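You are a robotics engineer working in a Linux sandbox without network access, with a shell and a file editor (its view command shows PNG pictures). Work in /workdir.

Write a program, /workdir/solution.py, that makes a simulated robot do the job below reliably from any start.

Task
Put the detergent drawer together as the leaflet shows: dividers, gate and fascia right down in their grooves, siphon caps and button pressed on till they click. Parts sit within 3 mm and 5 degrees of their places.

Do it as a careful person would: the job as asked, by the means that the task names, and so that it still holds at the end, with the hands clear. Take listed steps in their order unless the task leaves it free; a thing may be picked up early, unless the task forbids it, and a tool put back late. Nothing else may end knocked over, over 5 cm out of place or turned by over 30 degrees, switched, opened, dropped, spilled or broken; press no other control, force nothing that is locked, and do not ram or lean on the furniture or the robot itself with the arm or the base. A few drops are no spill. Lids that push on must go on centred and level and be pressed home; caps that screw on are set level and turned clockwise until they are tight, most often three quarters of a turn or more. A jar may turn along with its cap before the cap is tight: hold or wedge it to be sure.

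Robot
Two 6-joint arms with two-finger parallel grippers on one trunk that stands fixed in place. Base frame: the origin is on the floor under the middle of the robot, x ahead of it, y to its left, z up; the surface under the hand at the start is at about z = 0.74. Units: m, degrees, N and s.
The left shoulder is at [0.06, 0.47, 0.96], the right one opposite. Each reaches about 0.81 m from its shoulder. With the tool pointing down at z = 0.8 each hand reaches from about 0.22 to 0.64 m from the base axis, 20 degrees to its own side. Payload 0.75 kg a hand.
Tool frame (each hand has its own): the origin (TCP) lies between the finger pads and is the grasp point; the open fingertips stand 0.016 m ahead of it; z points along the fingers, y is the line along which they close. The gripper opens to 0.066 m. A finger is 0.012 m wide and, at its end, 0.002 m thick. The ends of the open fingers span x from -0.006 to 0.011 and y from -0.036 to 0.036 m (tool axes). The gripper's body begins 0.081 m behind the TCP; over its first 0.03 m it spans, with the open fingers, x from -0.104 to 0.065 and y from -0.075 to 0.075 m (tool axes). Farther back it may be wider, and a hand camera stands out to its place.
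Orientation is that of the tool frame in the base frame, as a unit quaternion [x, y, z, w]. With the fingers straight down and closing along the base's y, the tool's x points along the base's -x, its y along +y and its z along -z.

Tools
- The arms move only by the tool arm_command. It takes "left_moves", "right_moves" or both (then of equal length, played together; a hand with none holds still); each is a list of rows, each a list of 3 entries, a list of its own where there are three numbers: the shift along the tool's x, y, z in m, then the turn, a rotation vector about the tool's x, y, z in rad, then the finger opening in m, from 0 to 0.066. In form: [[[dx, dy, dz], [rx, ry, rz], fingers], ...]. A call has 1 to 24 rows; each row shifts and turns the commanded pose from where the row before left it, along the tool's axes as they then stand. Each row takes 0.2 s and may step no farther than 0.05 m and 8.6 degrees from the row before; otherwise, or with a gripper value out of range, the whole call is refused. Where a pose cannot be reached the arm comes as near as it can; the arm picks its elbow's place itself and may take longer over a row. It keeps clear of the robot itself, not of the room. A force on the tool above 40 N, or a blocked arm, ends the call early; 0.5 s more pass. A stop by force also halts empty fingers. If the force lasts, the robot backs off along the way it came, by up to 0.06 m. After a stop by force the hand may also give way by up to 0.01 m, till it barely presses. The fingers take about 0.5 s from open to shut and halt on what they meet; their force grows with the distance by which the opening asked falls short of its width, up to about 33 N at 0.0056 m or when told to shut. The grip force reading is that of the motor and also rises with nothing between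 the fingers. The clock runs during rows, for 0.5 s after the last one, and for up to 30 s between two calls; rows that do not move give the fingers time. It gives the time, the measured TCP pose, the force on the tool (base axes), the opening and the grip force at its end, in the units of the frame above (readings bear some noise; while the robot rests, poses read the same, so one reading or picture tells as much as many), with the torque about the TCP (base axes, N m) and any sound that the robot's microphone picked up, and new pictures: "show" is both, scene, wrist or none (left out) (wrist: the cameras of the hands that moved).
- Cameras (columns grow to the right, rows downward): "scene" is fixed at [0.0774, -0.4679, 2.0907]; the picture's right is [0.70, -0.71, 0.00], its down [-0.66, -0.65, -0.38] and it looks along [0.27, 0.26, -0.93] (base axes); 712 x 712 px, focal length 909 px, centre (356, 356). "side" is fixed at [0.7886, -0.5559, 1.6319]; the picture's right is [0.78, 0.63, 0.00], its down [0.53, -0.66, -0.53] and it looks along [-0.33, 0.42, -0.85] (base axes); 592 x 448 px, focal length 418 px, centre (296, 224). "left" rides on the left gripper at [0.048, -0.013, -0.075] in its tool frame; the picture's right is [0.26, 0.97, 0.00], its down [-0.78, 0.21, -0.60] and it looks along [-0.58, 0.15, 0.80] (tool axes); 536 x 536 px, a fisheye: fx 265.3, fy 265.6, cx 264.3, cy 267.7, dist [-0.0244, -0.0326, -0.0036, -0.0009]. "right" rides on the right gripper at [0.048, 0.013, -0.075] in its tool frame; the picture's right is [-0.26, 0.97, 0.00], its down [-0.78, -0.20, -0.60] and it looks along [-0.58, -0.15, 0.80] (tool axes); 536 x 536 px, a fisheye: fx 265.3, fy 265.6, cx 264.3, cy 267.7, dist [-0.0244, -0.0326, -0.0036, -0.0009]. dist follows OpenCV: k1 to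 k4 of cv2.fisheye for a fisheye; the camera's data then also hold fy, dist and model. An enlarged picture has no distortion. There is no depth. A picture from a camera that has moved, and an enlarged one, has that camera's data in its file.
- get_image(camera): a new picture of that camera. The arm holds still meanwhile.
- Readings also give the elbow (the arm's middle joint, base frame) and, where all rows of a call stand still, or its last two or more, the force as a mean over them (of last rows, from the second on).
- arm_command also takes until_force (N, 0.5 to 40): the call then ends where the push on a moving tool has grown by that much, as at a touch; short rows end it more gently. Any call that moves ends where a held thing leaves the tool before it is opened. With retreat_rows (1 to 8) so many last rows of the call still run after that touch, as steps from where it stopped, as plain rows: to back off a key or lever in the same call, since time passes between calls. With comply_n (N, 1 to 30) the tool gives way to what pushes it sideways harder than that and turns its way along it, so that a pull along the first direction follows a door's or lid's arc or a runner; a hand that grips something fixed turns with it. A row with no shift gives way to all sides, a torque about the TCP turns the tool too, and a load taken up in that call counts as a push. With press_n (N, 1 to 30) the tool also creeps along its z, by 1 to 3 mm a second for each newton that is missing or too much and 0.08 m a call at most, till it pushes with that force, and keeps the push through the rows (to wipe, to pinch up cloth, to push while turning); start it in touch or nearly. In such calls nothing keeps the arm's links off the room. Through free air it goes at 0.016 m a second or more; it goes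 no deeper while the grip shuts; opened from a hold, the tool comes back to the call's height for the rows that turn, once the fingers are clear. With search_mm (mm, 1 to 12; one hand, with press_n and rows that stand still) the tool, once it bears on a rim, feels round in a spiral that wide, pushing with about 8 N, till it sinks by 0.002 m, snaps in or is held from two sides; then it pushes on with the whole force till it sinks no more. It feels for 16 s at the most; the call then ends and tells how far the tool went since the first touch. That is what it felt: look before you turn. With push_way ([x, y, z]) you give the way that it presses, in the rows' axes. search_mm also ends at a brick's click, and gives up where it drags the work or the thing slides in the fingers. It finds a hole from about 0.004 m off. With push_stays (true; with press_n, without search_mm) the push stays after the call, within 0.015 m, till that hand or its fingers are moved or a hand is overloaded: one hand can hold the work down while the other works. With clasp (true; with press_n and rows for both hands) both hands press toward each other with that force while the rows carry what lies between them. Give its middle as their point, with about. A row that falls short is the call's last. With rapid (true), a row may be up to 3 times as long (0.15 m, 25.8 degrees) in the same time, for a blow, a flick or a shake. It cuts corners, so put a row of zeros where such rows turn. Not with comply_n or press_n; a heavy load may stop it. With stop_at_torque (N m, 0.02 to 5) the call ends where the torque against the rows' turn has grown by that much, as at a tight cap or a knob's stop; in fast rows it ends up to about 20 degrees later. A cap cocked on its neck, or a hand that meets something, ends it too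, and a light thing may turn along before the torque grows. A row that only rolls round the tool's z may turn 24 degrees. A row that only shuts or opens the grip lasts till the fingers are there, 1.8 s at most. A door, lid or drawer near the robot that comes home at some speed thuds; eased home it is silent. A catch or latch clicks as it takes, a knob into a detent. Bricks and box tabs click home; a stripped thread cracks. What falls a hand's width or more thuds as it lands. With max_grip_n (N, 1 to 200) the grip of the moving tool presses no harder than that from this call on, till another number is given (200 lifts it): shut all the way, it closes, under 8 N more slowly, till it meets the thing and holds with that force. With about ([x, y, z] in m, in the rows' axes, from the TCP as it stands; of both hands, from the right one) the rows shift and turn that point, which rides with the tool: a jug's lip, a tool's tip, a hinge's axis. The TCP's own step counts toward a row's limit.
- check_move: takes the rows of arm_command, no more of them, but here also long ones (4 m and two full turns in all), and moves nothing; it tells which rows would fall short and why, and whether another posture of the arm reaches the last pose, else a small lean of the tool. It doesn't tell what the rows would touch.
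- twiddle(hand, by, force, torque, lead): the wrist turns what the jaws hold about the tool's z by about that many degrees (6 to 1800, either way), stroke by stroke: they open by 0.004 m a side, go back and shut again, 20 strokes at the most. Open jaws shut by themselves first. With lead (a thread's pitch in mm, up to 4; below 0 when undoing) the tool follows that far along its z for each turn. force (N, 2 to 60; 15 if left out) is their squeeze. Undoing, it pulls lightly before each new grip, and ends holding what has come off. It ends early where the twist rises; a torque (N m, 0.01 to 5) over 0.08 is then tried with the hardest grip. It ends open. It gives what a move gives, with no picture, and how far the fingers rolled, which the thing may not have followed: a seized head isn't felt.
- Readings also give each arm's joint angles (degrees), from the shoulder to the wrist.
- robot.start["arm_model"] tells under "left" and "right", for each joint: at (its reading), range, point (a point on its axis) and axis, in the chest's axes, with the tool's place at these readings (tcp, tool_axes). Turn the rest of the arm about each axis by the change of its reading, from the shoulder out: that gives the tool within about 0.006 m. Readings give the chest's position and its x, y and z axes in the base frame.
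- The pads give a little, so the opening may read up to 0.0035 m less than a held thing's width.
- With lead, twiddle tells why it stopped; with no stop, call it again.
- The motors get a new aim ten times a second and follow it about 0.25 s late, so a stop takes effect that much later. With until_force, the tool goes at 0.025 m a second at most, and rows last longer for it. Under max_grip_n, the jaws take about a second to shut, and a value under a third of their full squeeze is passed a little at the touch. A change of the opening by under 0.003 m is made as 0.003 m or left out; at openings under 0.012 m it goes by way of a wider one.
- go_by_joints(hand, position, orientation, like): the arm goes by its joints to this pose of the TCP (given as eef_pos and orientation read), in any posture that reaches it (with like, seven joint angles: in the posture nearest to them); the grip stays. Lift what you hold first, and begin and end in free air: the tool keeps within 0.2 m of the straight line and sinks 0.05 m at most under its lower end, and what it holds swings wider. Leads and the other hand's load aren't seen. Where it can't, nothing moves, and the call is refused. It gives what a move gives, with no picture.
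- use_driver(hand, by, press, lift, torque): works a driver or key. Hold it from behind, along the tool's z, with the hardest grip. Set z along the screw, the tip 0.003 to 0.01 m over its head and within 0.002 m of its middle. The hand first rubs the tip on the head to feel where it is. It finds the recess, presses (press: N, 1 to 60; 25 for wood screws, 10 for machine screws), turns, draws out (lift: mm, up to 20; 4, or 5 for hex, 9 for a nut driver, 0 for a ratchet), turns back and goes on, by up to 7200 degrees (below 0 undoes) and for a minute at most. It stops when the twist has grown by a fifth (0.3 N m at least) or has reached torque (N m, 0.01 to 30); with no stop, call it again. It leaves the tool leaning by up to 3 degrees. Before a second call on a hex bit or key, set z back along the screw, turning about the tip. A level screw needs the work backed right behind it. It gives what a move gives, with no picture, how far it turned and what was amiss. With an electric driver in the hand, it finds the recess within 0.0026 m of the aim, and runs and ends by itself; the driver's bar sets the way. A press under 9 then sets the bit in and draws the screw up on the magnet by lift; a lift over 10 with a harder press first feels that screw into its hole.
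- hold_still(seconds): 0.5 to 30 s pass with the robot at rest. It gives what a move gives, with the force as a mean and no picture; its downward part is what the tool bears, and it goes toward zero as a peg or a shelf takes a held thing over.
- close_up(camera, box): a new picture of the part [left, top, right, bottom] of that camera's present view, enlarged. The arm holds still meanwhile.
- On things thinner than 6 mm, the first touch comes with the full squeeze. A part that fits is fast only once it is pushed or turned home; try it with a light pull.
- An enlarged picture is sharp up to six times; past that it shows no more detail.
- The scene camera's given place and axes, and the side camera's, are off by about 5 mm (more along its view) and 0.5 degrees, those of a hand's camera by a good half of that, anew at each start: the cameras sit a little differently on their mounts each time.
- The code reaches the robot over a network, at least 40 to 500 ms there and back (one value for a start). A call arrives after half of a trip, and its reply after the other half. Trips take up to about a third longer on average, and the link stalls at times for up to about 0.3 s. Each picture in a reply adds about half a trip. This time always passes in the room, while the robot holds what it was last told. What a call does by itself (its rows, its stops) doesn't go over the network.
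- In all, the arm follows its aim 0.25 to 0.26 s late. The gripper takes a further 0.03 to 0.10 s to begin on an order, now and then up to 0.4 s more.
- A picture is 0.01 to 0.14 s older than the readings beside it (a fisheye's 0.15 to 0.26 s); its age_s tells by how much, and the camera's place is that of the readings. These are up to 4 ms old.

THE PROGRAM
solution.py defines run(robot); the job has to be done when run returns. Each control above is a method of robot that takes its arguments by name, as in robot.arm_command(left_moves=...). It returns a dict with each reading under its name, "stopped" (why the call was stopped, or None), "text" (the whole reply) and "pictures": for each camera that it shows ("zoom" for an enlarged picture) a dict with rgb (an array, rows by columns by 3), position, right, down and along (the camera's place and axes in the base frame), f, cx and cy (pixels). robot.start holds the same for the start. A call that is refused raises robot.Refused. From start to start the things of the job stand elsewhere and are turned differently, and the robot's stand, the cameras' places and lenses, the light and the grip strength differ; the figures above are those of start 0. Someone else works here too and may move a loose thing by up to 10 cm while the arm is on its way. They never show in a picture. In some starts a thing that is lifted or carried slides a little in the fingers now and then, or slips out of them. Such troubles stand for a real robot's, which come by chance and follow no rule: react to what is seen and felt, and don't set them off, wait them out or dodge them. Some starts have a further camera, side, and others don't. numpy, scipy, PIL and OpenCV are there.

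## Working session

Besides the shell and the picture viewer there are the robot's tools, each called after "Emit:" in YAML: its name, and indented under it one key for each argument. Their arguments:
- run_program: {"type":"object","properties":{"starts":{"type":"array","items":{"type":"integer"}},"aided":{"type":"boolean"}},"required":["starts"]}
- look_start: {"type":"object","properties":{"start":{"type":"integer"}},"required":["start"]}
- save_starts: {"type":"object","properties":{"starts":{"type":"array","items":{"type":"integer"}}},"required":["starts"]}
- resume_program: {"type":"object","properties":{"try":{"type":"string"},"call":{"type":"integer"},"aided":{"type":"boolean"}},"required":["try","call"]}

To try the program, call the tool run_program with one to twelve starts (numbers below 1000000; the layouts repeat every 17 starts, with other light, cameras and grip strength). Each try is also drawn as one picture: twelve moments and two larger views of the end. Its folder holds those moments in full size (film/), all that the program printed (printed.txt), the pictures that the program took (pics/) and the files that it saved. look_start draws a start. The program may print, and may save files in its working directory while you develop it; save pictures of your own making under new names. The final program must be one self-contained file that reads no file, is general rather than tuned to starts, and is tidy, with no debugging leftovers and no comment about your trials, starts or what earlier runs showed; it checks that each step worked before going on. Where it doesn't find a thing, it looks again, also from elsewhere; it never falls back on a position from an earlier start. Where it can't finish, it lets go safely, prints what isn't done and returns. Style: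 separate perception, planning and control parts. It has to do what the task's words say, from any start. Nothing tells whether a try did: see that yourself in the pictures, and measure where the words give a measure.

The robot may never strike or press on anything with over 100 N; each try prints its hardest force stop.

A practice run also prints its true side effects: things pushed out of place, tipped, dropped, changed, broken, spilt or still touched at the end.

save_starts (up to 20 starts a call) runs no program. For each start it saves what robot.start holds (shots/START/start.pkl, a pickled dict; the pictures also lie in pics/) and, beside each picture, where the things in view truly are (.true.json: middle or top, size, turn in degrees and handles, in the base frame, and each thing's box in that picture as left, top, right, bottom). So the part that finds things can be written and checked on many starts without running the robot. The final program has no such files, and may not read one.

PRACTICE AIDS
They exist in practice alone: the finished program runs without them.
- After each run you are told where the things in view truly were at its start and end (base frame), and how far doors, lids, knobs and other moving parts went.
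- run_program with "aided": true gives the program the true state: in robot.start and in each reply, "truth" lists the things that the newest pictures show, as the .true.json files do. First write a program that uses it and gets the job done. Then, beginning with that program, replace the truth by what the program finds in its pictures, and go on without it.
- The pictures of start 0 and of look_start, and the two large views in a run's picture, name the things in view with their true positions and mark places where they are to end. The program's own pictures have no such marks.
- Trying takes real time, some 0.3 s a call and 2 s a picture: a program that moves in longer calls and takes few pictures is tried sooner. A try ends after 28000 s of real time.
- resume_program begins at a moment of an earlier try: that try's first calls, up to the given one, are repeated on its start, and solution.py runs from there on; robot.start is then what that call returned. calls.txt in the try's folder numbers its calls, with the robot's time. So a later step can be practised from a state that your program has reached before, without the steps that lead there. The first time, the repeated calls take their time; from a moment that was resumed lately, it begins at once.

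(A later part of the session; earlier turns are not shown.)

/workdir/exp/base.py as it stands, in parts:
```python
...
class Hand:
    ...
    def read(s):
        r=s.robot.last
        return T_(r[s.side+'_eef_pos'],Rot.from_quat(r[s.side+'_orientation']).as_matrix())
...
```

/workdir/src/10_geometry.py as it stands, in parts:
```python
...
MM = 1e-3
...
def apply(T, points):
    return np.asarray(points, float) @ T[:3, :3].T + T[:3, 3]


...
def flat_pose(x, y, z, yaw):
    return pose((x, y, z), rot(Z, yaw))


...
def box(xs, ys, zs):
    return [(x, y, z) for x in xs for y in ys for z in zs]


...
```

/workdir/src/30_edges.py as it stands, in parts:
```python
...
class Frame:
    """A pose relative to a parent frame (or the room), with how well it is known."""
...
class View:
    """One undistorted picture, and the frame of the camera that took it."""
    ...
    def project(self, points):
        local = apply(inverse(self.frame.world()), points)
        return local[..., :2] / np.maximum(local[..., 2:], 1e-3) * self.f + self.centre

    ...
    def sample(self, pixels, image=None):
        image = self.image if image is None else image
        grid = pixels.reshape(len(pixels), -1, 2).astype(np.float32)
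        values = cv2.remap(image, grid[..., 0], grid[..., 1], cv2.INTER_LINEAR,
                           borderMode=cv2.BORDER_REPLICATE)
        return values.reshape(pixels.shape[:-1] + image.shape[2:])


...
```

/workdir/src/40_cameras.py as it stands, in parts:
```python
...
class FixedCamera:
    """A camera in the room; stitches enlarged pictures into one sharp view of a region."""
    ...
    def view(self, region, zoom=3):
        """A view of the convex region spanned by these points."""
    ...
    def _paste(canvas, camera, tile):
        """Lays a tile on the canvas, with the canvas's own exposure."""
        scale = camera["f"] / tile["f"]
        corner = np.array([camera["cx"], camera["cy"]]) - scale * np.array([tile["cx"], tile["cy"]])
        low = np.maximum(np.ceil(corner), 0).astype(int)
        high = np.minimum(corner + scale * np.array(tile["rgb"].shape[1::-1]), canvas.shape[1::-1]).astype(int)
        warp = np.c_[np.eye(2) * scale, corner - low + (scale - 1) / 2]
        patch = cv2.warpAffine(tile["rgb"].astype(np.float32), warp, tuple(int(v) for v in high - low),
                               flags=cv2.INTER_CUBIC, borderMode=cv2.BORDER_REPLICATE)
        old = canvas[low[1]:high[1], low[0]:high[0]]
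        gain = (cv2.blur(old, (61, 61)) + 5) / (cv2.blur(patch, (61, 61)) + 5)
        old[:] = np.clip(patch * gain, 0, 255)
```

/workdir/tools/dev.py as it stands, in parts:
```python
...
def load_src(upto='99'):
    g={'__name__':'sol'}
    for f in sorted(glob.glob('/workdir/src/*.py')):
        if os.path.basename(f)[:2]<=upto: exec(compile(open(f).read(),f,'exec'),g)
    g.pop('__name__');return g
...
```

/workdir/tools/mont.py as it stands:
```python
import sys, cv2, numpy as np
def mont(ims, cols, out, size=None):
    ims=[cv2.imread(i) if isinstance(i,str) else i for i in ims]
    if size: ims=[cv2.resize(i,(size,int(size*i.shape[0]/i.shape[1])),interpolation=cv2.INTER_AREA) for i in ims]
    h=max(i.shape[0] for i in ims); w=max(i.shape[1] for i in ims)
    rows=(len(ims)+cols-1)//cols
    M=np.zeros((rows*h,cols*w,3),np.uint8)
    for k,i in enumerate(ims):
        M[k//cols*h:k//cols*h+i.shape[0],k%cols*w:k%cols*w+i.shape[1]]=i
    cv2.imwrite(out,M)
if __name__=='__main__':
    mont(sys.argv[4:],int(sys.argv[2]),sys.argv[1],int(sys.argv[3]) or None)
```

Emit:
run_program:
  starts: [17,18,19,20,21,22,23,24,25,26,27,31]
  aided: true

```text
start 17: the program ran to its end; ended at 15 s after 10 calls; force stops 0; side effects: none; picture: runs/013_start17/film.png
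truly, at the start (base frame, m): detergent drawer middle [0.49, -0.169, 0.764], turned 8.0 degrees; long divider middle [0.589, -0.429, 0.771], turned -89.0 degrees; short divider middle [0.52, 0.149, 0.771], turned -93.0 degrees; short divider middle [0.517, 0.084, 0.771], turned -93.0 degrees; liquid gate middle [0.408, 0.121, 0.776], turned -93.0 degrees; softener cover middle [0.509, -0.43, 0.759], turned -89.0 degrees; drawer fascia middle [0.473, 0.219, 0.784], turned -93.0 degrees; siphon cap middle [0.454, -0.34, 0.757], turned 35.0 degrees; siphon cap middle [0.428, -0.386, 0.757], turned -33.0 degrees; release button middle [0.367, -0.494, 0.748], turned -157.0 degrees; divider board middle [0.47, 0.156, 0.75], turned -93.0 degrees; siphon board middle [0.504, -0.43, 0.751], turned -89.0 degrees
truly, at the end (base frame, m): detergent drawer middle [0.49, -0.169, 0.764], turned 8.0 degrees; long divider middle [0.589, -0.429, 0.771], turned -89.0 degrees; short divider middle [0.52, 0.149, 0.771], turned -93.0 degrees; short divider middle [0.517, 0.084, 0.771], turned -93.0 degrees; liquid gate middle [0.408, 0.121, 0.776], turned -93.0 degrees; softener cover middle [0.509, -0.43, 0.759], turned -89.0 degrees; drawer fascia middle [0.473, 0.219, 0.784], turned -93.0 degrees; siphon cap middle [0.454, -0.34, 0.757], turned 35.0 degrees; siphon cap middle [0.428, -0.386, 0.757], turned -33.0 degrees; release button middle [0.367, -0.494, 0.748], turned -157.0 degrees; siphon board middle [0.504, -0.43, 0.751], turned -89.0 degrees

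start 18: the program ran to its end; ended at 12 s after 11 calls; force stops 0; side effects: none; picture: runs/013_start18/film.png
truly, at the start (base frame, m): detergent drawer middle [0.469, -0.045, 0.764], turned 58.0 degrees; long divider middle [0.574, -0.352, 0.771], turned -99.0 degrees; short divider middle [0.55, 0.217, 0.771], turned -88.0 degrees; short divider middle [0.553, 0.152, 0.771], turned -88.0 degrees; liquid gate middle [0.442, 0.18, 0.776], turned -88.0 degrees; softener cover middle [0.495, -0.339, 0.759], turned -99.0 degrees; drawer fascia middle [0.498, 0.283, 0.784], turned -88.0 degrees; siphon cap middle [0.372, -0.262, 0.754], turned 176.0 degrees; siphon cap middle [0.386, -0.297, 0.757], turned 26.0 degrees; release button middle [0.355, -0.371, 0.754], turned -66.0 degrees; divider board middle [0.5, 0.22, 0.75], turned -88.0 degrees
truly, at the end (base frame, m): detergent drawer middle [0.469, -0.045, 0.764], turned 58.0 degrees; long divider middle [0.574, -0.352, 0.771], turned -99.0 degrees; short divider middle [0.55, 0.217, 0.771], turned -88.0 degrees; short divider middle [0.553, 0.152, 0.771], turned -88.0 degrees; liquid gate middle [0.442, 0.18, 0.776], turned -88.0 degrees; softener cover middle [0.495, -0.339, 0.759], turned -99.0 degrees; drawer fascia middle [0.498, 0.283, 0.784], turned -88.0 degrees; siphon cap middle [0.372, -0.262, 0.754], turned 176.0 degrees; siphon cap middle [0.386, -0.297, 0.757], turned 26.0 degrees; release button middle [0.355, -0.371, 0.754], turned -66.0 degrees

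start 19: the program ran to its end; ended at 16 s after 11 calls; force stops 0; side effects: none; picture: runs/013_start19/film.png
truly, at the start (base frame, m): detergent drawer middle [0.501, -0.12, 0.764], turned -17.0 degrees; long divider middle [0.59, -0.431, 0.771], turned -93.0 degrees; short divider middle [0.519, 0.165, 0.771], turned -95.0 degrees; short divider middle [0.513, 0.1, 0.771], turned -95.0 degrees; liquid gate middle [0.406, 0.142, 0.776], turned -95.0 degrees; softener cover middle [0.528, -0.368, 0.759], turned -92.0 degrees; drawer fascia middle [0.511, 0.263, 0.784], turned -96.0 degrees; siphon cap middle [0.389, -0.355, 0.757], turned -49.0 degrees; siphon cap middle [0.303, -0.442, 0.748], turned 12.0 degrees; release button middle [0.401, -0.491, 0.757], turned -175.0 degrees; divider board middle [0.47, 0.175, 0.75], turned -95.0 degrees; siphon board middle [0.505, -0.428, 0.751], turned -93.0 degrees; drawer leaflet middle [0.771, -0.013, 0.873], turned -91.0 degrees
truly, at the end (base frame, m): detergent drawer middle [0.501, -0.12, 0.764], turned -17.0 degrees; long divider middle [0.59, -0.431, 0.771], turned -93.0 degrees; short divider middle [0.519, 0.165, 0.771], turned -95.0 degrees; short divider middle [0.513, 0.1, 0.771], turned -95.0 degrees; liquid gate middle [0.406, 0.142, 0.776], turned -95.0 degrees; softener cover middle [0.528, -0.368, 0.759], turned -92.0 degrees; drawer fascia middle [0.511, 0.263, 0.784], turned -96.0 degrees; siphon cap middle [0.389, -0.355, 0.757], turned -49.0 degrees; siphon cap middle [0.303, -0.442, 0.748], turned 12.0 degrees; release button middle [0.401, -0.491, 0.757], turned -175.0 degrees; siphon board middle [0.505, -0.428, 0.751], turned -93.0 degrees

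start 20: the program crashed; ended at 0 s after 1 calls; force stops 0; side effects: none; picture: runs/013_start20/film.png
truly, at the start (base frame, m): detergent drawer middle [0.459, -0.142, 0.764], turned 178.0 degrees; long divider middle [0.556, -0.439, 0.771], turned -91.0 degrees; short divider middle [0.535, 0.117, 0.771], turned -90.0 degrees; short divider middle [0.535, 0.052, 0.771], turned -90.0 degrees; liquid gate middle [0.425, 0.084, 0.776], turned -90.0 degrees; softener cover middle [0.476, -0.437, 0.759], turned -91.0 degrees; drawer fascia middle [0.556, 0.274, 0.775], turned 97.0 degrees; siphon cap middle [0.356, -0.342, 0.757], turned -94.0 degrees; siphon cap middle [0.366, -0.424, 0.757], turned -126.0 degrees; release button middle [0.445, -0.557, 0.757], turned -63.0 degrees; divider board middle [0.485, 0.122, 0.75], turned -90.0 degrees
truly, at the end (base frame, m): detergent drawer middle [0.459, -0.142, 0.764], turned 178.0 degrees; long divider middle [0.556, -0.439, 0.771], turned -91.0 degrees; short divider middle [0.535, 0.117, 0.771], turned -90.0 degrees; short divider middle [0.535, 0.052, 0.771], turned -90.0 degrees; liquid gate middle [0.425, 0.084, 0.776], turned -90.0 degrees; softener cover middle [0.476, -0.437, 0.759], turned -91.0 degrees; drawer fascia middle [0.556, 0.274, 0.775], turned 97.0 degrees; siphon cap middle [0.356, -0.342, 0.757], turned -94.0 degrees; siphon cap middle [0.366, -0.424, 0.757], turned -126.0 degrees; release button middle [0.445, -0.557, 0.757], turned -63.0 degrees; divider board middle [0.485, 0.122, 0.75], turned -90.0 degrees
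Traceback (most recent call last):
  File "solution.py", line 858, in run
    A._send([A.q+(q-A.q)*(k+1)/n for k in range(n)])
    ~~~~~~~^^^^^^^^^^^^^^^^^^^^^^^^^^^^^^^^^^^^^^^^^
  File "solution.py", line 804, in _send
    self.reply = self.robot.arm_command(**{self.side + "_moves": rows[first:first + 24]}, **options)
                 ~~~~~~~~~~~~~~~~~~~~~~^^^^^^^^^^^^^^^^^^^^^^^^^^^^^^^^^^^^^^^^^^^^^^^^^^^^^^^^^^^^^
  File "solution.py", line 848, in f
    r=getattr(s.r,name)(**kw);s.n+=1;s.dump(name,kw,r)
Refused: 0.0661 is not a number from 0 to 0.066

start 21: the program ran to its end; ended at 16 s after 11 calls; force stops 0; side effects: none; picture: runs/013_start21/film.png
truly, at the start (base frame, m): detergent drawer middle [0.476, -0.039, 0.764], turned -138.0 degrees; long divider middle [0.491, -0.379, 0.771], turned -85.0 degrees; short divider middle [0.48, 0.217, 0.771], turned -92.0 degrees; short divider middle [0.478, 0.152, 0.771], turned -92.0 degrees; liquid gate middle [0.369, 0.187, 0.776], turned -92.0 degrees; softener cover middle [0.415, -0.382, 0.759], turned -102.0 degrees; drawer fascia middle [0.454, 0.334, 0.784], turned 98.0 degrees; siphon cap middle [0.357, -0.227, 0.757], turned -162.0 degrees; siphon cap middle [0.313, -0.299, 0.757], turned -99.0 degrees; release button middle [0.329, -0.45, 0.757], turned 147.0 degrees; divider board middle [0.43, 0.223, 0.75], turned -92.0 degrees; siphon board middle [0.418, -0.33, 0.751], turned -86.0 degrees; drawer leaflet middle [0.721, -0.141, 0.873], turned -89.0 degrees
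truly, at the end (base frame, m): detergent drawer middle [0.476, -0.039, 0.764], turned -138.0 degrees; long divider middle [0.491, -0.379, 0.771], turned -85.0 degrees; short divider middle [0.48, 0.217, 0.771], turned -92.0 degrees; short divider middle [0.478, 0.152, 0.771], turned -92.0 degrees; liquid gate middle [0.369, 0.187, 0.776], turned -92.0 degrees; softener cover middle [0.415, -0.382, 0.759], turned -102.0 degrees; drawer fascia middle [0.454, 0.334, 0.784], turned 98.0 degrees; siphon cap middle [0.357, -0.227, 0.757], turned -162.0 degrees; siphon cap middle [0.313, -0.299, 0.757], turned -99.0 degrees; release button middle [0.329, -0.45, 0.757], turned 147.0 degrees; siphon board middle [0.418, -0.33, 0.751], turned -86.0 degrees

start 22: the program ran to its end; ended at 15 s after 10 calls; force stops 0; side effects: none; picture: runs/013_start22/film.png
truly, at the start (base frame, m): detergent drawer middle [0.503, -0.089, 0.764], turned -156.0 degrees; long divider middle [0.603, -0.345, 0.771], turned -77.0 degrees; short divider middle [0.591, 0.164, 0.771], turned -84.0 degrees; short divider middle [0.598, 0.099, 0.771], turned -84.0 degrees; liquid gate middle [0.485, 0.119, 0.776], turned -84.0 degrees; softener cover middle [0.556, -0.44, 0.759], turned 91.0 degrees; drawer fascia middle [0.467, 0.328, 0.749], turned -99.0 degrees; siphon cap middle [0.401, -0.344, 0.757], turned 22.0 degrees; siphon cap middle [0.431, -0.419, 0.757], turned 25.0 degrees; release button middle [0.479, -0.516, 0.748], turned 4.0 degrees; divider board middle [0.541, 0.163, 0.75], turned -84.0 degrees
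truly, at the end (base frame, m): detergent drawer middle [0.503, -0.089, 0.764], turned -156.0 degrees; long divider middle [0.603, -0.345, 0.771], turned -77.0 degrees; short divider middle [0.591, 0.164, 0.771], turned -84.0 degrees; short divider middle [0.598, 0.099, 0.771], turned -84.0 degrees; liquid gate middle [0.485, 0.119, 0.776], turned -84.0 degrees; softener cover middle [0.556, -0.44, 0.759], turned 91.0 degrees; drawer fascia middle [0.467, 0.328, 0.749], turned -99.0 degrees; siphon cap middle [0.401, -0.344, 0.757], turned 22.0 degrees; siphon cap middle [0.431, -0.419, 0.757], turned 25.0 degrees; release button middle [0.479, -0.516, 0.748], turned 4.0 degrees

start 23: the program ran to its end; ended at 11 s after 12 calls; force stops 0; side effects: none; picture: runs/013_start23/film.png
truly, at the start (base frame, m): detergent drawer middle [0.455, -0.014, 0.764], turned -157.0 degrees; long divider middle [0.521, -0.377, 0.771], turned 84.0 degrees; short divider middle [0.533, 0.214, 0.771], turned -90.0 degrees; short divider middle [0.533, 0.149, 0.771], turned -90.0 degrees; liquid gate middle [0.423, 0.181, 0.776], turned -90.0 degrees; softener cover middle [0.472, -0.316, 0.759], turned -100.0 degrees; drawer fascia middle [0.508, 0.247, 0.784], turned 95.0 degrees; siphon cap middle [0.376, -0.264, 0.757], turned -16.0 degrees; siphon cap middle [0.4, -0.333, 0.757], turned -97.0 degrees; release button middle [0.382, -0.404, 0.757], turned -134.0 degrees; divider board middle [0.483, 0.219, 0.75], turned -90.0 degrees; siphon board middle [0.467, -0.315, 0.751], turned -100.0 degrees
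truly, at the end (base frame, m): detergent drawer middle [0.455, -0.014, 0.764], turned -157.0 degrees; long divider middle [0.521, -0.377, 0.771], turned 84.0 degrees; short divider middle [0.533, 0.214, 0.771], turned -90.0 degrees; short divider middle [0.533, 0.149, 0.771], turned -90.0 degrees; liquid gate middle [0.423, 0.181, 0.776], turned -90.0 degrees; softener cover middle [0.472, -0.316, 0.759], turned -100.0 degrees; drawer fascia middle [0.508, 0.247, 0.784], turned 95.0 degrees; siphon cap middle [0.376, -0.264, 0.757], turned -16.0 degrees; siphon cap middle [0.4, -0.333, 0.757], turned -97.0 degrees; release button middle [0.382, -0.404, 0.757], turned -134.0 degrees; siphon board middle [0.467, -0.315, 0.751], turned -100.0 degrees

start 24: the program ran to its end; ended at 12 s after 10 calls; force stops 0; side effects: none; picture: runs/013_start24/film.png
truly, at the start (base frame, m): detergent drawer middle [0.451, -0.022, 0.764], turned 8.0 degrees; long divider middle [0.583, -0.301, 0.771], turned -86.0 degrees; short divider middle [0.516, 0.27, 0.771], turned -78.0 degrees; short divider middle [0.529, 0.206, 0.771], turned -78.0 degrees; liquid gate middle [0.415, 0.215, 0.776], turned -78.0 degrees; softener cover middle [0.513, -0.195, 0.759], turned 88.0 degrees; drawer fascia middle [0.453, 0.326, 0.784], turned -78.0 degrees; siphon cap middle [0.366, -0.212, 0.755], turned -173.0 degrees; siphon cap middle [0.403, -0.278, 0.757], turned 19.0 degrees; release button middle [0.407, -0.35, 0.757], turned 91.0 degrees; divider board middle [0.466, 0.264, 0.75], turned -78.0 degrees
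truly, at the end (base frame, m): detergent drawer middle [0.451, -0.022, 0.764], turned 8.0 degrees; long divider middle [0.583, -0.301, 0.771], turned -86.0 degrees; short divider middle [0.516, 0.27, 0.771], turned -78.0 degrees; short divider middle [0.529, 0.206, 0.771], turned -78.0 degrees; liquid gate middle [0.415, 0.215, 0.776], turned -78.0 degrees; softener cover middle [0.513, -0.195, 0.759], turned 88.0 degrees; drawer fascia middle [0.453, 0.326, 0.784], turned -78.0 degrees; siphon cap middle [0.366, -0.212, 0.755], turned -173.0 degrees; siphon cap middle [0.403, -0.278, 0.757], turned 19.0 degrees; release button middle [0.407, -0.35, 0.757], turned 91.0 degrees; siphon board middle [0.498, -0.307, 0.751], turned -86.0 degrees

start 25: the program ran to its end; ended at 12 s after 9 calls; force stops 0; side effects: none; picture: runs/013_start25/film.png
truly, at the start (base frame, m): detergent drawer middle [0.449, -0.004, 0.764], turned -99.0 degrees; long divider middle [0.477, -0.29, 0.771], turned -88.0 degrees; short divider middle [0.42, 0.249, 0.771], turned -89.0 degrees; short divider middle [0.421, 0.184, 0.771], turned -89.0 degrees; liquid gate middle [0.31, 0.215, 0.776], turned -89.0 degrees; softener cover middle [0.393, -0.221, 0.759], turned 90.0 degrees; drawer fascia middle [0.369, 0.316, 0.784], turned -89.0 degrees; siphon cap middle [0.295, -0.18, 0.757], turned -47.0 degrees; siphon cap middle [0.296, -0.282, 0.757], turned 143.0 degrees; release button middle [0.404, -0.403, 0.757], turned -68.0 degrees; siphon board middle [0.392, -0.293, 0.751], turned -88.0 degrees; divider board middle [0.37, 0.254, 0.75], turned -89.0 degrees; drawer leaflet middle [0.679, 0.007, 0.873], turned -92.0 degrees
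truly, at the end (base frame, m): detergent drawer middle [0.449, -0.004, 0.764], turned -99.0 degrees; long divider middle [0.477, -0.29, 0.771], turned -88.0 degrees; short divider middle [0.42, 0.249, 0.771], turned -89.0 degrees; short divider middle [0.421, 0.184, 0.771], turned -89.0 degrees; liquid gate middle [0.31, 0.215, 0.776], turned -89.0 degrees; softener cover middle [0.393, -0.221, 0.759], turned 90.0 degrees; drawer fascia middle [0.369, 0.316, 0.784], turned -89.0 degrees; siphon cap middle [0.295, -0.18, 0.757], turned -47.0 degrees; siphon cap middle [0.296, -0.282, 0.757], turned 143.0 degrees; release button middle [0.404, -0.403, 0.757], turned -68.0 degrees; siphon board middle [0.392, -0.293, 0.751], turned -88.0 degrees

start 26: the program ran to its end; ended at 17 s after 11 calls; force stops 0; side effects: none; picture: runs/013_start26/film.png
truly, at the start (base frame, m): detergent drawer middle [0.43, -0.045, 0.764], turned 8.0 degrees; long divider middle [0.508, -0.289, 0.771], turned -78.0 degrees; short divider middle [0.498, 0.25, 0.771], turned -94.0 degrees; short divider middle [0.494, 0.185, 0.771], turned -94.0 degrees; liquid gate middle [0.386, 0.224, 0.776], turned -94.0 degrees; softener cover middle [0.43, -0.305, 0.759], turned -78.0 degrees; drawer fascia middle [0.419, 0.356, 0.784], turned 152.0 degrees; siphon cap middle [0.33, -0.282, 0.757], turned 70.0 degrees; siphon cap middle [0.299, -0.351, 0.753], turned -148.0 degrees; release button middle [0.334, -0.401, 0.757], turned 134.0 degrees; siphon board middle [0.425, -0.306, 0.751], turned -78.0 degrees; divider board middle [0.449, 0.258, 0.75], turned -94.0 degrees
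truly, at the end (base frame, m): detergent drawer middle [0.43, -0.045, 0.764], turned 8.0 degrees; long divider middle [0.508, -0.289, 0.771], turned -78.0 degrees; short divider middle [0.498, 0.25, 0.771], turned -94.0 degrees; short divider middle [0.494, 0.185, 0.771], turned -94.0 degrees; liquid gate middle [0.386, 0.224, 0.776], turned -94.0 degrees; softener cover middle [0.43, -0.305, 0.759], turned -78.0 degrees; drawer fascia middle [0.419, 0.356, 0.784], turned 152.0 degrees; siphon cap middle [0.33, -0.282, 0.757], turned 70.0 degrees; siphon cap middle [0.299, -0.351, 0.753], turned -148.0 degrees; release button middle [0.334, -0.401, 0.757], turned 134.0 degrees; siphon board middle [0.425, -0.306, 0.751], turned -78.0 degrees

start 27: the program ran to its end; ended at 12 s after 10 calls; force stops 0; side effects: none; picture: runs/013_start27/film.png
truly, at the start (base frame, m): detergent drawer middle [0.51, 0.023, 0.764], turned -89.0 degrees; long divider middle [0.557, -0.276, 0.771], turned -102.0 degrees; short divider middle [0.539, 0.27, 0.771], turned -90.0 degrees; short divider middle [0.539, 0.205, 0.771], turned -90.0 degrees; liquid gate middle [0.429, 0.238, 0.776], turned -90.0 degrees; softener cover middle [0.478, -0.259, 0.759], turned -102.0 degrees; drawer fascia middle [0.49, 0.338, 0.784], turned -90.0 degrees; siphon cap middle [0.399, -0.202, 0.757], turned 140.0 degrees; siphon cap middle [0.404, -0.243, 0.769], turned -102.0 degrees; release button middle [0.357, -0.31, 0.757], turned -87.0 degrees; divider board middle [0.489, 0.275, 0.75], turned -90.0 degrees; siphon board middle [0.473, -0.258, 0.751], turned -102.0 degrees; drawer leaflet middle [0.744, 0.02, 0.873], turned -94.0 degrees; yellow t-shirt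 middle [0.725, 0.514, 0.775], its own corners (two of the hem, then the upper outer ends) [[0.73, 0.594, 0.742], [0.748, 0.518, 0.741], [0.627, 0.497, 0.741], [0.798, 0.574, 0.743]], the middle of its top edge [0.672, 0.422, 0.742], 17% lying open
truly, at the end (base frame, m): detergent drawer middle [0.51, 0.023, 0.764], turned -89.0 degrees; long divider middle [0.557, -0.276, 0.771], turned -102.0 degrees; short divider middle [0.539, 0.27, 0.771], turned -90.0 degrees; short divider middle [0.539, 0.205, 0.771], turned -90.0 degrees; liquid gate middle [0.429, 0.238, 0.776], turned -90.0 degrees; softener cover middle [0.478, -0.259, 0.759], turned -102.0 degrees; drawer fascia middle [0.49, 0.338, 0.784], turned -90.0 degrees; siphon cap middle [0.399, -0.202, 0.757], turned 140.0 degrees; siphon cap middle [0.404, -0.243, 0.769], turned -102.0 degrees; release button middle [0.357, -0.31, 0.757], turned -87.0 degrees; siphon board middle [0.473, -0.258, 0.751], turned -102.0 degrees

start 31: the program ran to its end; ended at 14 s after 9 calls; force stops 0; side effects: none; picture: runs/013_start31/film.png
truly, at the start (base frame, m): detergent drawer middle [0.561, -0.127, 0.764], turned -165.0 degrees; long divider middle [0.629, -0.443, 0.771], turned -94.0 degrees; short divider middle [0.591, 0.116, 0.771], turned -92.0 degrees; short divider middle [0.589, 0.051, 0.771], turned -92.0 degrees; liquid gate middle [0.48, 0.086, 0.776], turned -92.0 degrees; softener cover middle [0.549, -0.437, 0.759], turned -94.0 degrees; drawer fascia middle [0.566, 0.29, 0.754], turned 67.0 degrees; siphon cap middle [0.41, -0.364, 0.748], turned 176.0 degrees; siphon cap middle [0.473, -0.431, 0.769], turned -94.0 degrees; release button middle [0.518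, -0.584, 0.748], turned -16.0 degrees; divider board middle [0.541, 0.122, 0.75], turned -92.0 degrees; siphon board middle [0.544, -0.437, 0.751], turned -94.0 degrees
truly, at the end (base frame, m): detergent drawer middle [0.561, -0.127, 0.764], turned -165.0 degrees; long divider middle [0.629, -0.443, 0.771], turned -94.0 degrees; short divider middle [0.591, 0.116, 0.771], turned -92.0 degrees; short divider middle [0.589, 0.051, 0.771], turned -92.0 degrees; liquid gate middle [0.48, 0.086, 0.776], turned -92.0 degrees; softener cover middle [0.549, -0.437, 0.759], turned -94.0 degrees; drawer fascia middle [0.566, 0.29, 0.754], turned 67.0 degrees; siphon cap middle [0.41, -0.364, 0.748], turned 176.0 degrees; siphon cap middle [0.473, -0.431, 0.769], turned -94.0 degrees; release button middle [0.518, -0.584, 0.748], turned -16.0 degrees
```

```bash
cd /workdir && cat > tools/pano.py <<'EOF'
from dev import *
globals().update(load_src('59'))
U=np.repeat([MM,np.radians(1)],3)
def pano(run):
    f,c,T=pickle.load(open(run+'/pano.pkl','rb'))
    return View(dict(f=f,cx=c[0],cy=c[1],rgb=cv2.imread(run+'/pano.png')[:,:,::-1]),Frame(T,spread=(4,4,9,.4,.4,.1)))
NAMES={'detergent drawer':'drawer','liquid gate':'gate','softener cover':'cover','drawer fascia':'fascia','siphon cap':'cap','release button':'button','drawer leaflet':'leaflet'}
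def truth(s):
    out={}
    for cam in ('scene','side','left','right'):
        f=f'/workdir/shots/{s%17}/pics/000_{cam}.true.json'
        if os.path.exists(f):
            for t in json.load(open(f))['things']:
                if 'centre' in t: out[(NAMES.get(t['name'],t['name']),tuple(t['centre']))]=dict(t,kind=NAMES.get(t['name'],t['name']))
    return list(out.values())
RUNS=[r for r in sorted(glob.glob('/workdir/runs/013_*')) if os.path.exists(r+'/pano.pkl')]
EOF
python3 - <<'EOF'
import sys;sys.path.insert(0,'tools')
from pano import *
ims=[]
for r in RUNS:
    s=int(r.split('start')[1]);v=pano(r);tr={t['kind']:t for t in truth(s)}
    def col(k,p,rad=6):
        t=tr[k];c=v.project(apply(flat_pose(*t['centre'][:2],.74,t['yaw']),np.array(p)*MM)).astype(int)
        x=np.median(v.rgb[c[1]-rad:c[1]+rad,c[0]-rad:c[0]+rad].reshape(-1,3),0);return x
    f=lambda x,w=np.ones(3):'%3d %.2f %.2f'%(x[1],x[1]/x[0]/(w[1]/w[0]),x[2]/x[0]/(w[2]/w[0]))
    w=col('drawer',(-50,0,4))
    print(s,'white',f(w),'| board',f(col('divider board',(-20,-70,9),20),w),'|',f(col('divider board',(90,-10,9),20),w),'| table',f(col('divider board',(0,150,0),30),w),'|',f(col('siphon board',(150,0,0),30),w),'| peg',f(col('siphon board',(60,-60,22),3),w))
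    X_,Y_=np.meshgrid(np.arange(.85,.1,-.003),np.arange(.6,-.7,-.003),indexing='ij')
    ims.append(v.sample(v.project(np.stack([X_,Y_,0*X_+.76],-1)),v.image)[:,:,::-1].astype(np.uint8))
mont(ims[:9],3,'view/a.png')
EOF
```

```text
17 white 254 1.00 1.00 | board 193 0.84 0.64 | 220 0.87 0.68 | table 135 0.83 0.72 |  99 0.82 0.70 | peg 127 0.84 0.65
18 white 255 1.00 1.00 | board 194 0.81 0.56 | 212 0.83 0.59 | table 129 0.77 0.59 |  95 0.78 0.60 | peg 129 0.70 0.43Traceback (most recent call last):
  File "<stdin>", line 11, in <module>
  File "<stdin>", line 7, in col
KeyError: 'siphon board'
```

View /workdir/view/a.png

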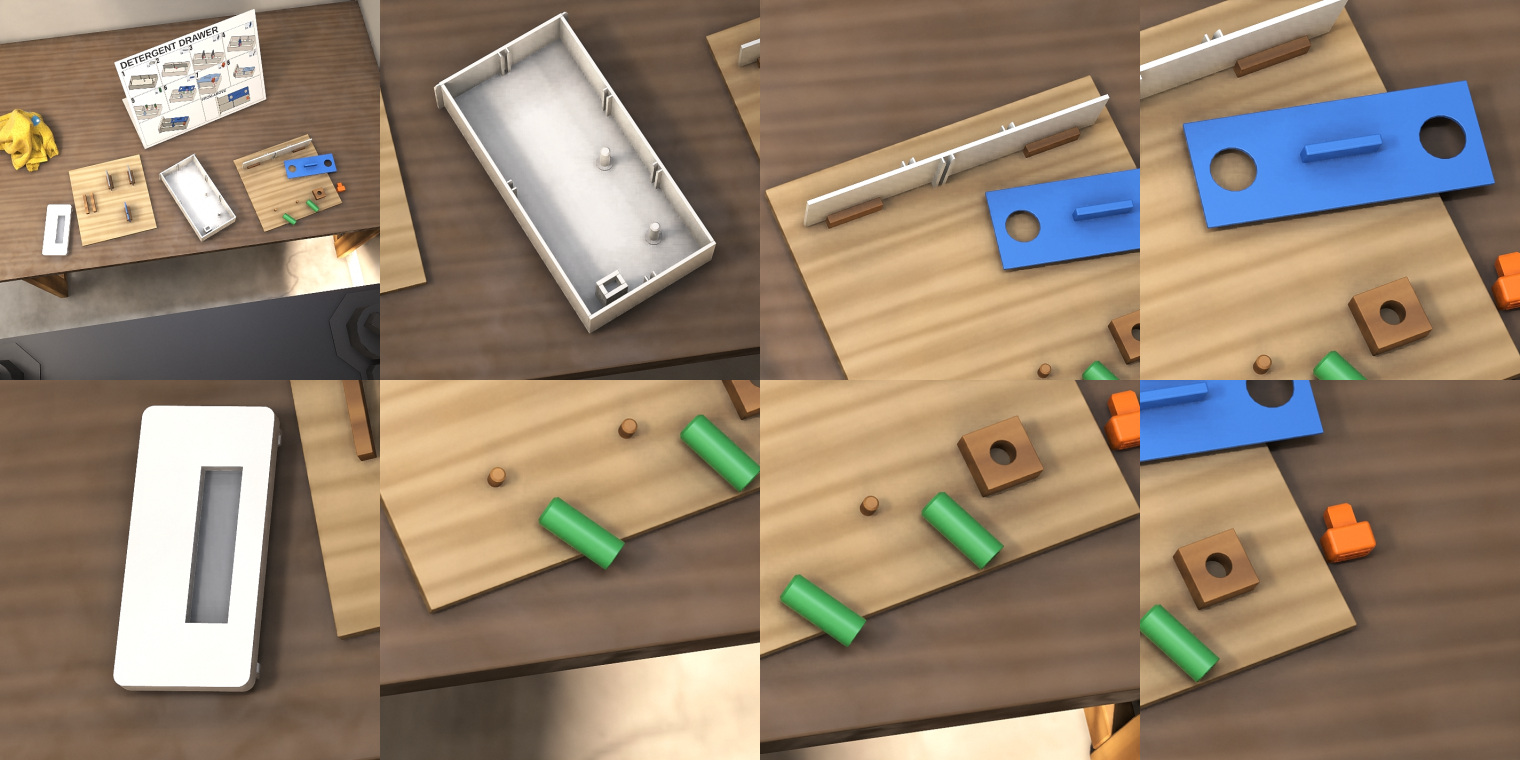

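```bash
cd /workdir && python3 - <<'EOF'
s=open('src/40_cameras.py').read()
s=s.replace('''        gain = (cv2.blur(old, (61, 61)) + 5) / (cv2.blur(patch, (61, 61)) + 5)
        old[:] = np.clip(patch * gain, 0, 255)''','''        old[:] = np.maximum(patch, 0) * np.median((old[::5, ::5] + 1) / (np.abs(patch[::5, ::5]) + 1), axis=(0, 1))''')
open('src/40_cameras.py','w').write(s)
s=open('tools/pano.py').read()
s=s.replace('''def pano(run):
    f,c,T=pickle.load(open(run+'/pano.pkl','rb'))
    return View(dict(f=f,cx=c[0],cy=c[1],rgb=cv2.imread(run+'/pano.png')[:,:,::-1]),Frame(T,spread=(4,4,9,.4,.4,.1)))''','''class Replay:
    def __init__(s,run):
        s.fs=[f for f in sorted(glob.glob(run+'/pics/*.png')) if '000_' not in f];s.start={'pictures':{'scene':pic(run+'/pics/000_scene.png')}}
    def get_image(s,camera): return {'pictures':{camera:pic(s.fs.pop(0))}}
    def close_up(s,camera,box): return {'pictures':{'zoom':pic(s.fs.pop(0))}}
def pano(run): return FixedCamera(Replay(run),'scene').view(np.array(box((0.2,0.72),(-0.62,0.48),(0.75,))))''')
s=s.replace("    return list(out.values())","""    out=list(out.values())
    for k,(x,y,a) in {2:(.505,-.428,-93),7:(.498,-.307,-86),6:(.467,-.315,-100),4:(.418,-.33,-86),10:(.473,-.258,-102),14:(.544,-.437,-94),9:(.425,-.306,-78),8:(.392,-.293,-88)}.items():
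        if k==s%17 and not any(t['kind']=='siphon board' for t in out): out.append(dict(kind='siphon board',centre=[x,y,.751],yaw=a,tilt=0))
    return out""")
open('tools/pano.py','w').write(s)
EOF
cat > exp/col.py <<'EOF'
import sys;sys.path.insert(0,'tools')
from pano import *
ims=[]
for r in RUNS:
    s=int(r.split('start')[1]);v=pano(r);tr={t['kind']:t for t in truth(s)}
    def col(k,p,rad=6):
        if k not in tr: return np.ones(3)
        t=tr[k];c=v.project(apply(flat_pose(*t['centre'][:2],.74,t['yaw']),np.array(p)*MM)).astype(int)
        x=np.median(v.rgb[c[1]-rad:c[1]+rad,c[0]-rad:c[0]+rad].reshape(-1,3),0);return x
    f=lambda x,w=np.ones(3):'%3d %.2f %.2f'%(x[1],x[1]/x[0]/(w[1]/w[0]),x[2]/x[0]/(w[2]/w[0]))
    w=col('drawer',(-50,0,4))
    print(s,'white',f(w),'| board',f(col('divider board',(-20,-70,9),20)),'|',f(col('divider board',(90,-10,9),20)),'| table',f(col('divider board',(0,150,0),30)),'|',f(col('siphon board',(150,0,0),30)),'| peg',f(col('siphon board',(60,-60,22),3)))
    X_,Y_=np.meshgrid(np.arange(.85,.1,-.003),np.arange(.6,-.7,-.003),indexing='ij')
    ims.append(np.clip(v.sample(v.project(np.stack([X_,Y_,0*X_+.76],-1)),v.image),0,255)[:,:,::-1].astype(np.uint8))
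mont(ims[:9],3,'view/a.png')
EOF
rm view/a.png; python3 exp/col.py
```

```text
17 white 261 1.00 1.00 | board 195 0.83 0.63 | 219 0.85 0.66 | table 138 0.83 0.72 |  99 0.82 0.70 | peg 127 0.84 0.64
18 white 310 0.99 0.93 | board 191 0.81 0.56 | 213 0.80 0.56 | table 129 0.78 0.59 |  96 0.78 0.60 | peg 129 0.70 0.43
19 white 282 1.01 0.98 | board 184 0.88 0.65 | 188 0.84 0.61 | table 115 0.81 0.64 |  89 0.82 0.66 | peg 134 0.85 0.64
21 white 269 0.98 0.98 | board 187 0.91 0.68 | 210 0.85 0.62 | table 143 0.82 0.65 |  99 0.82 0.66 | peg 127 0.73 0.47
22 white 311 0.99 0.97 | board 213 0.86 0.64 | 215 0.83 0.61 | table 135 0.81 0.63 | 136 1.79 1.45 | peg 116 0.81 0.62
23 white 322 1.01 0.96 | board 198 0.81 0.53 | 223 0.82 0.55 | table 139 0.79 0.56 | 105 0.79 0.58 | peg  53 0.62 0.30
24 white 330 1.00 1.00 | board 179 0.89 0.64 | 226 0.90 0.66 | table 141 0.85 0.67 | 155 0.76 0.53 | peg 198 0.77 0.43
25 white 250 1.00 0.98 | board 157 0.84 0.62 | 169 0.85 0.63 | table 110 0.82 0.66 |  75 0.81 0.65 | peg 120 0.83 0.60
26 white 278 0.97 0.92 | board 147 0.86 0.62 | 189 0.82 0.59 | table 109 0.83 0.68 |  87 0.80 0.62 | peg 120 0.73 0.45
27 white 268 0.99 0.89 | board 161 0.81 0.53 | 177 0.80 0.53 | table 107 0.79 0.55 |  90 0.78 0.57 | peg 129 0.70 0.40
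31 white 264 1.00 1.01 | board 194 0.83 0.59 | 181 0.82 0.58 | table 109 0.79 0.62 |  77 0.76 0.58 | peg 122 0.78 0.55
```

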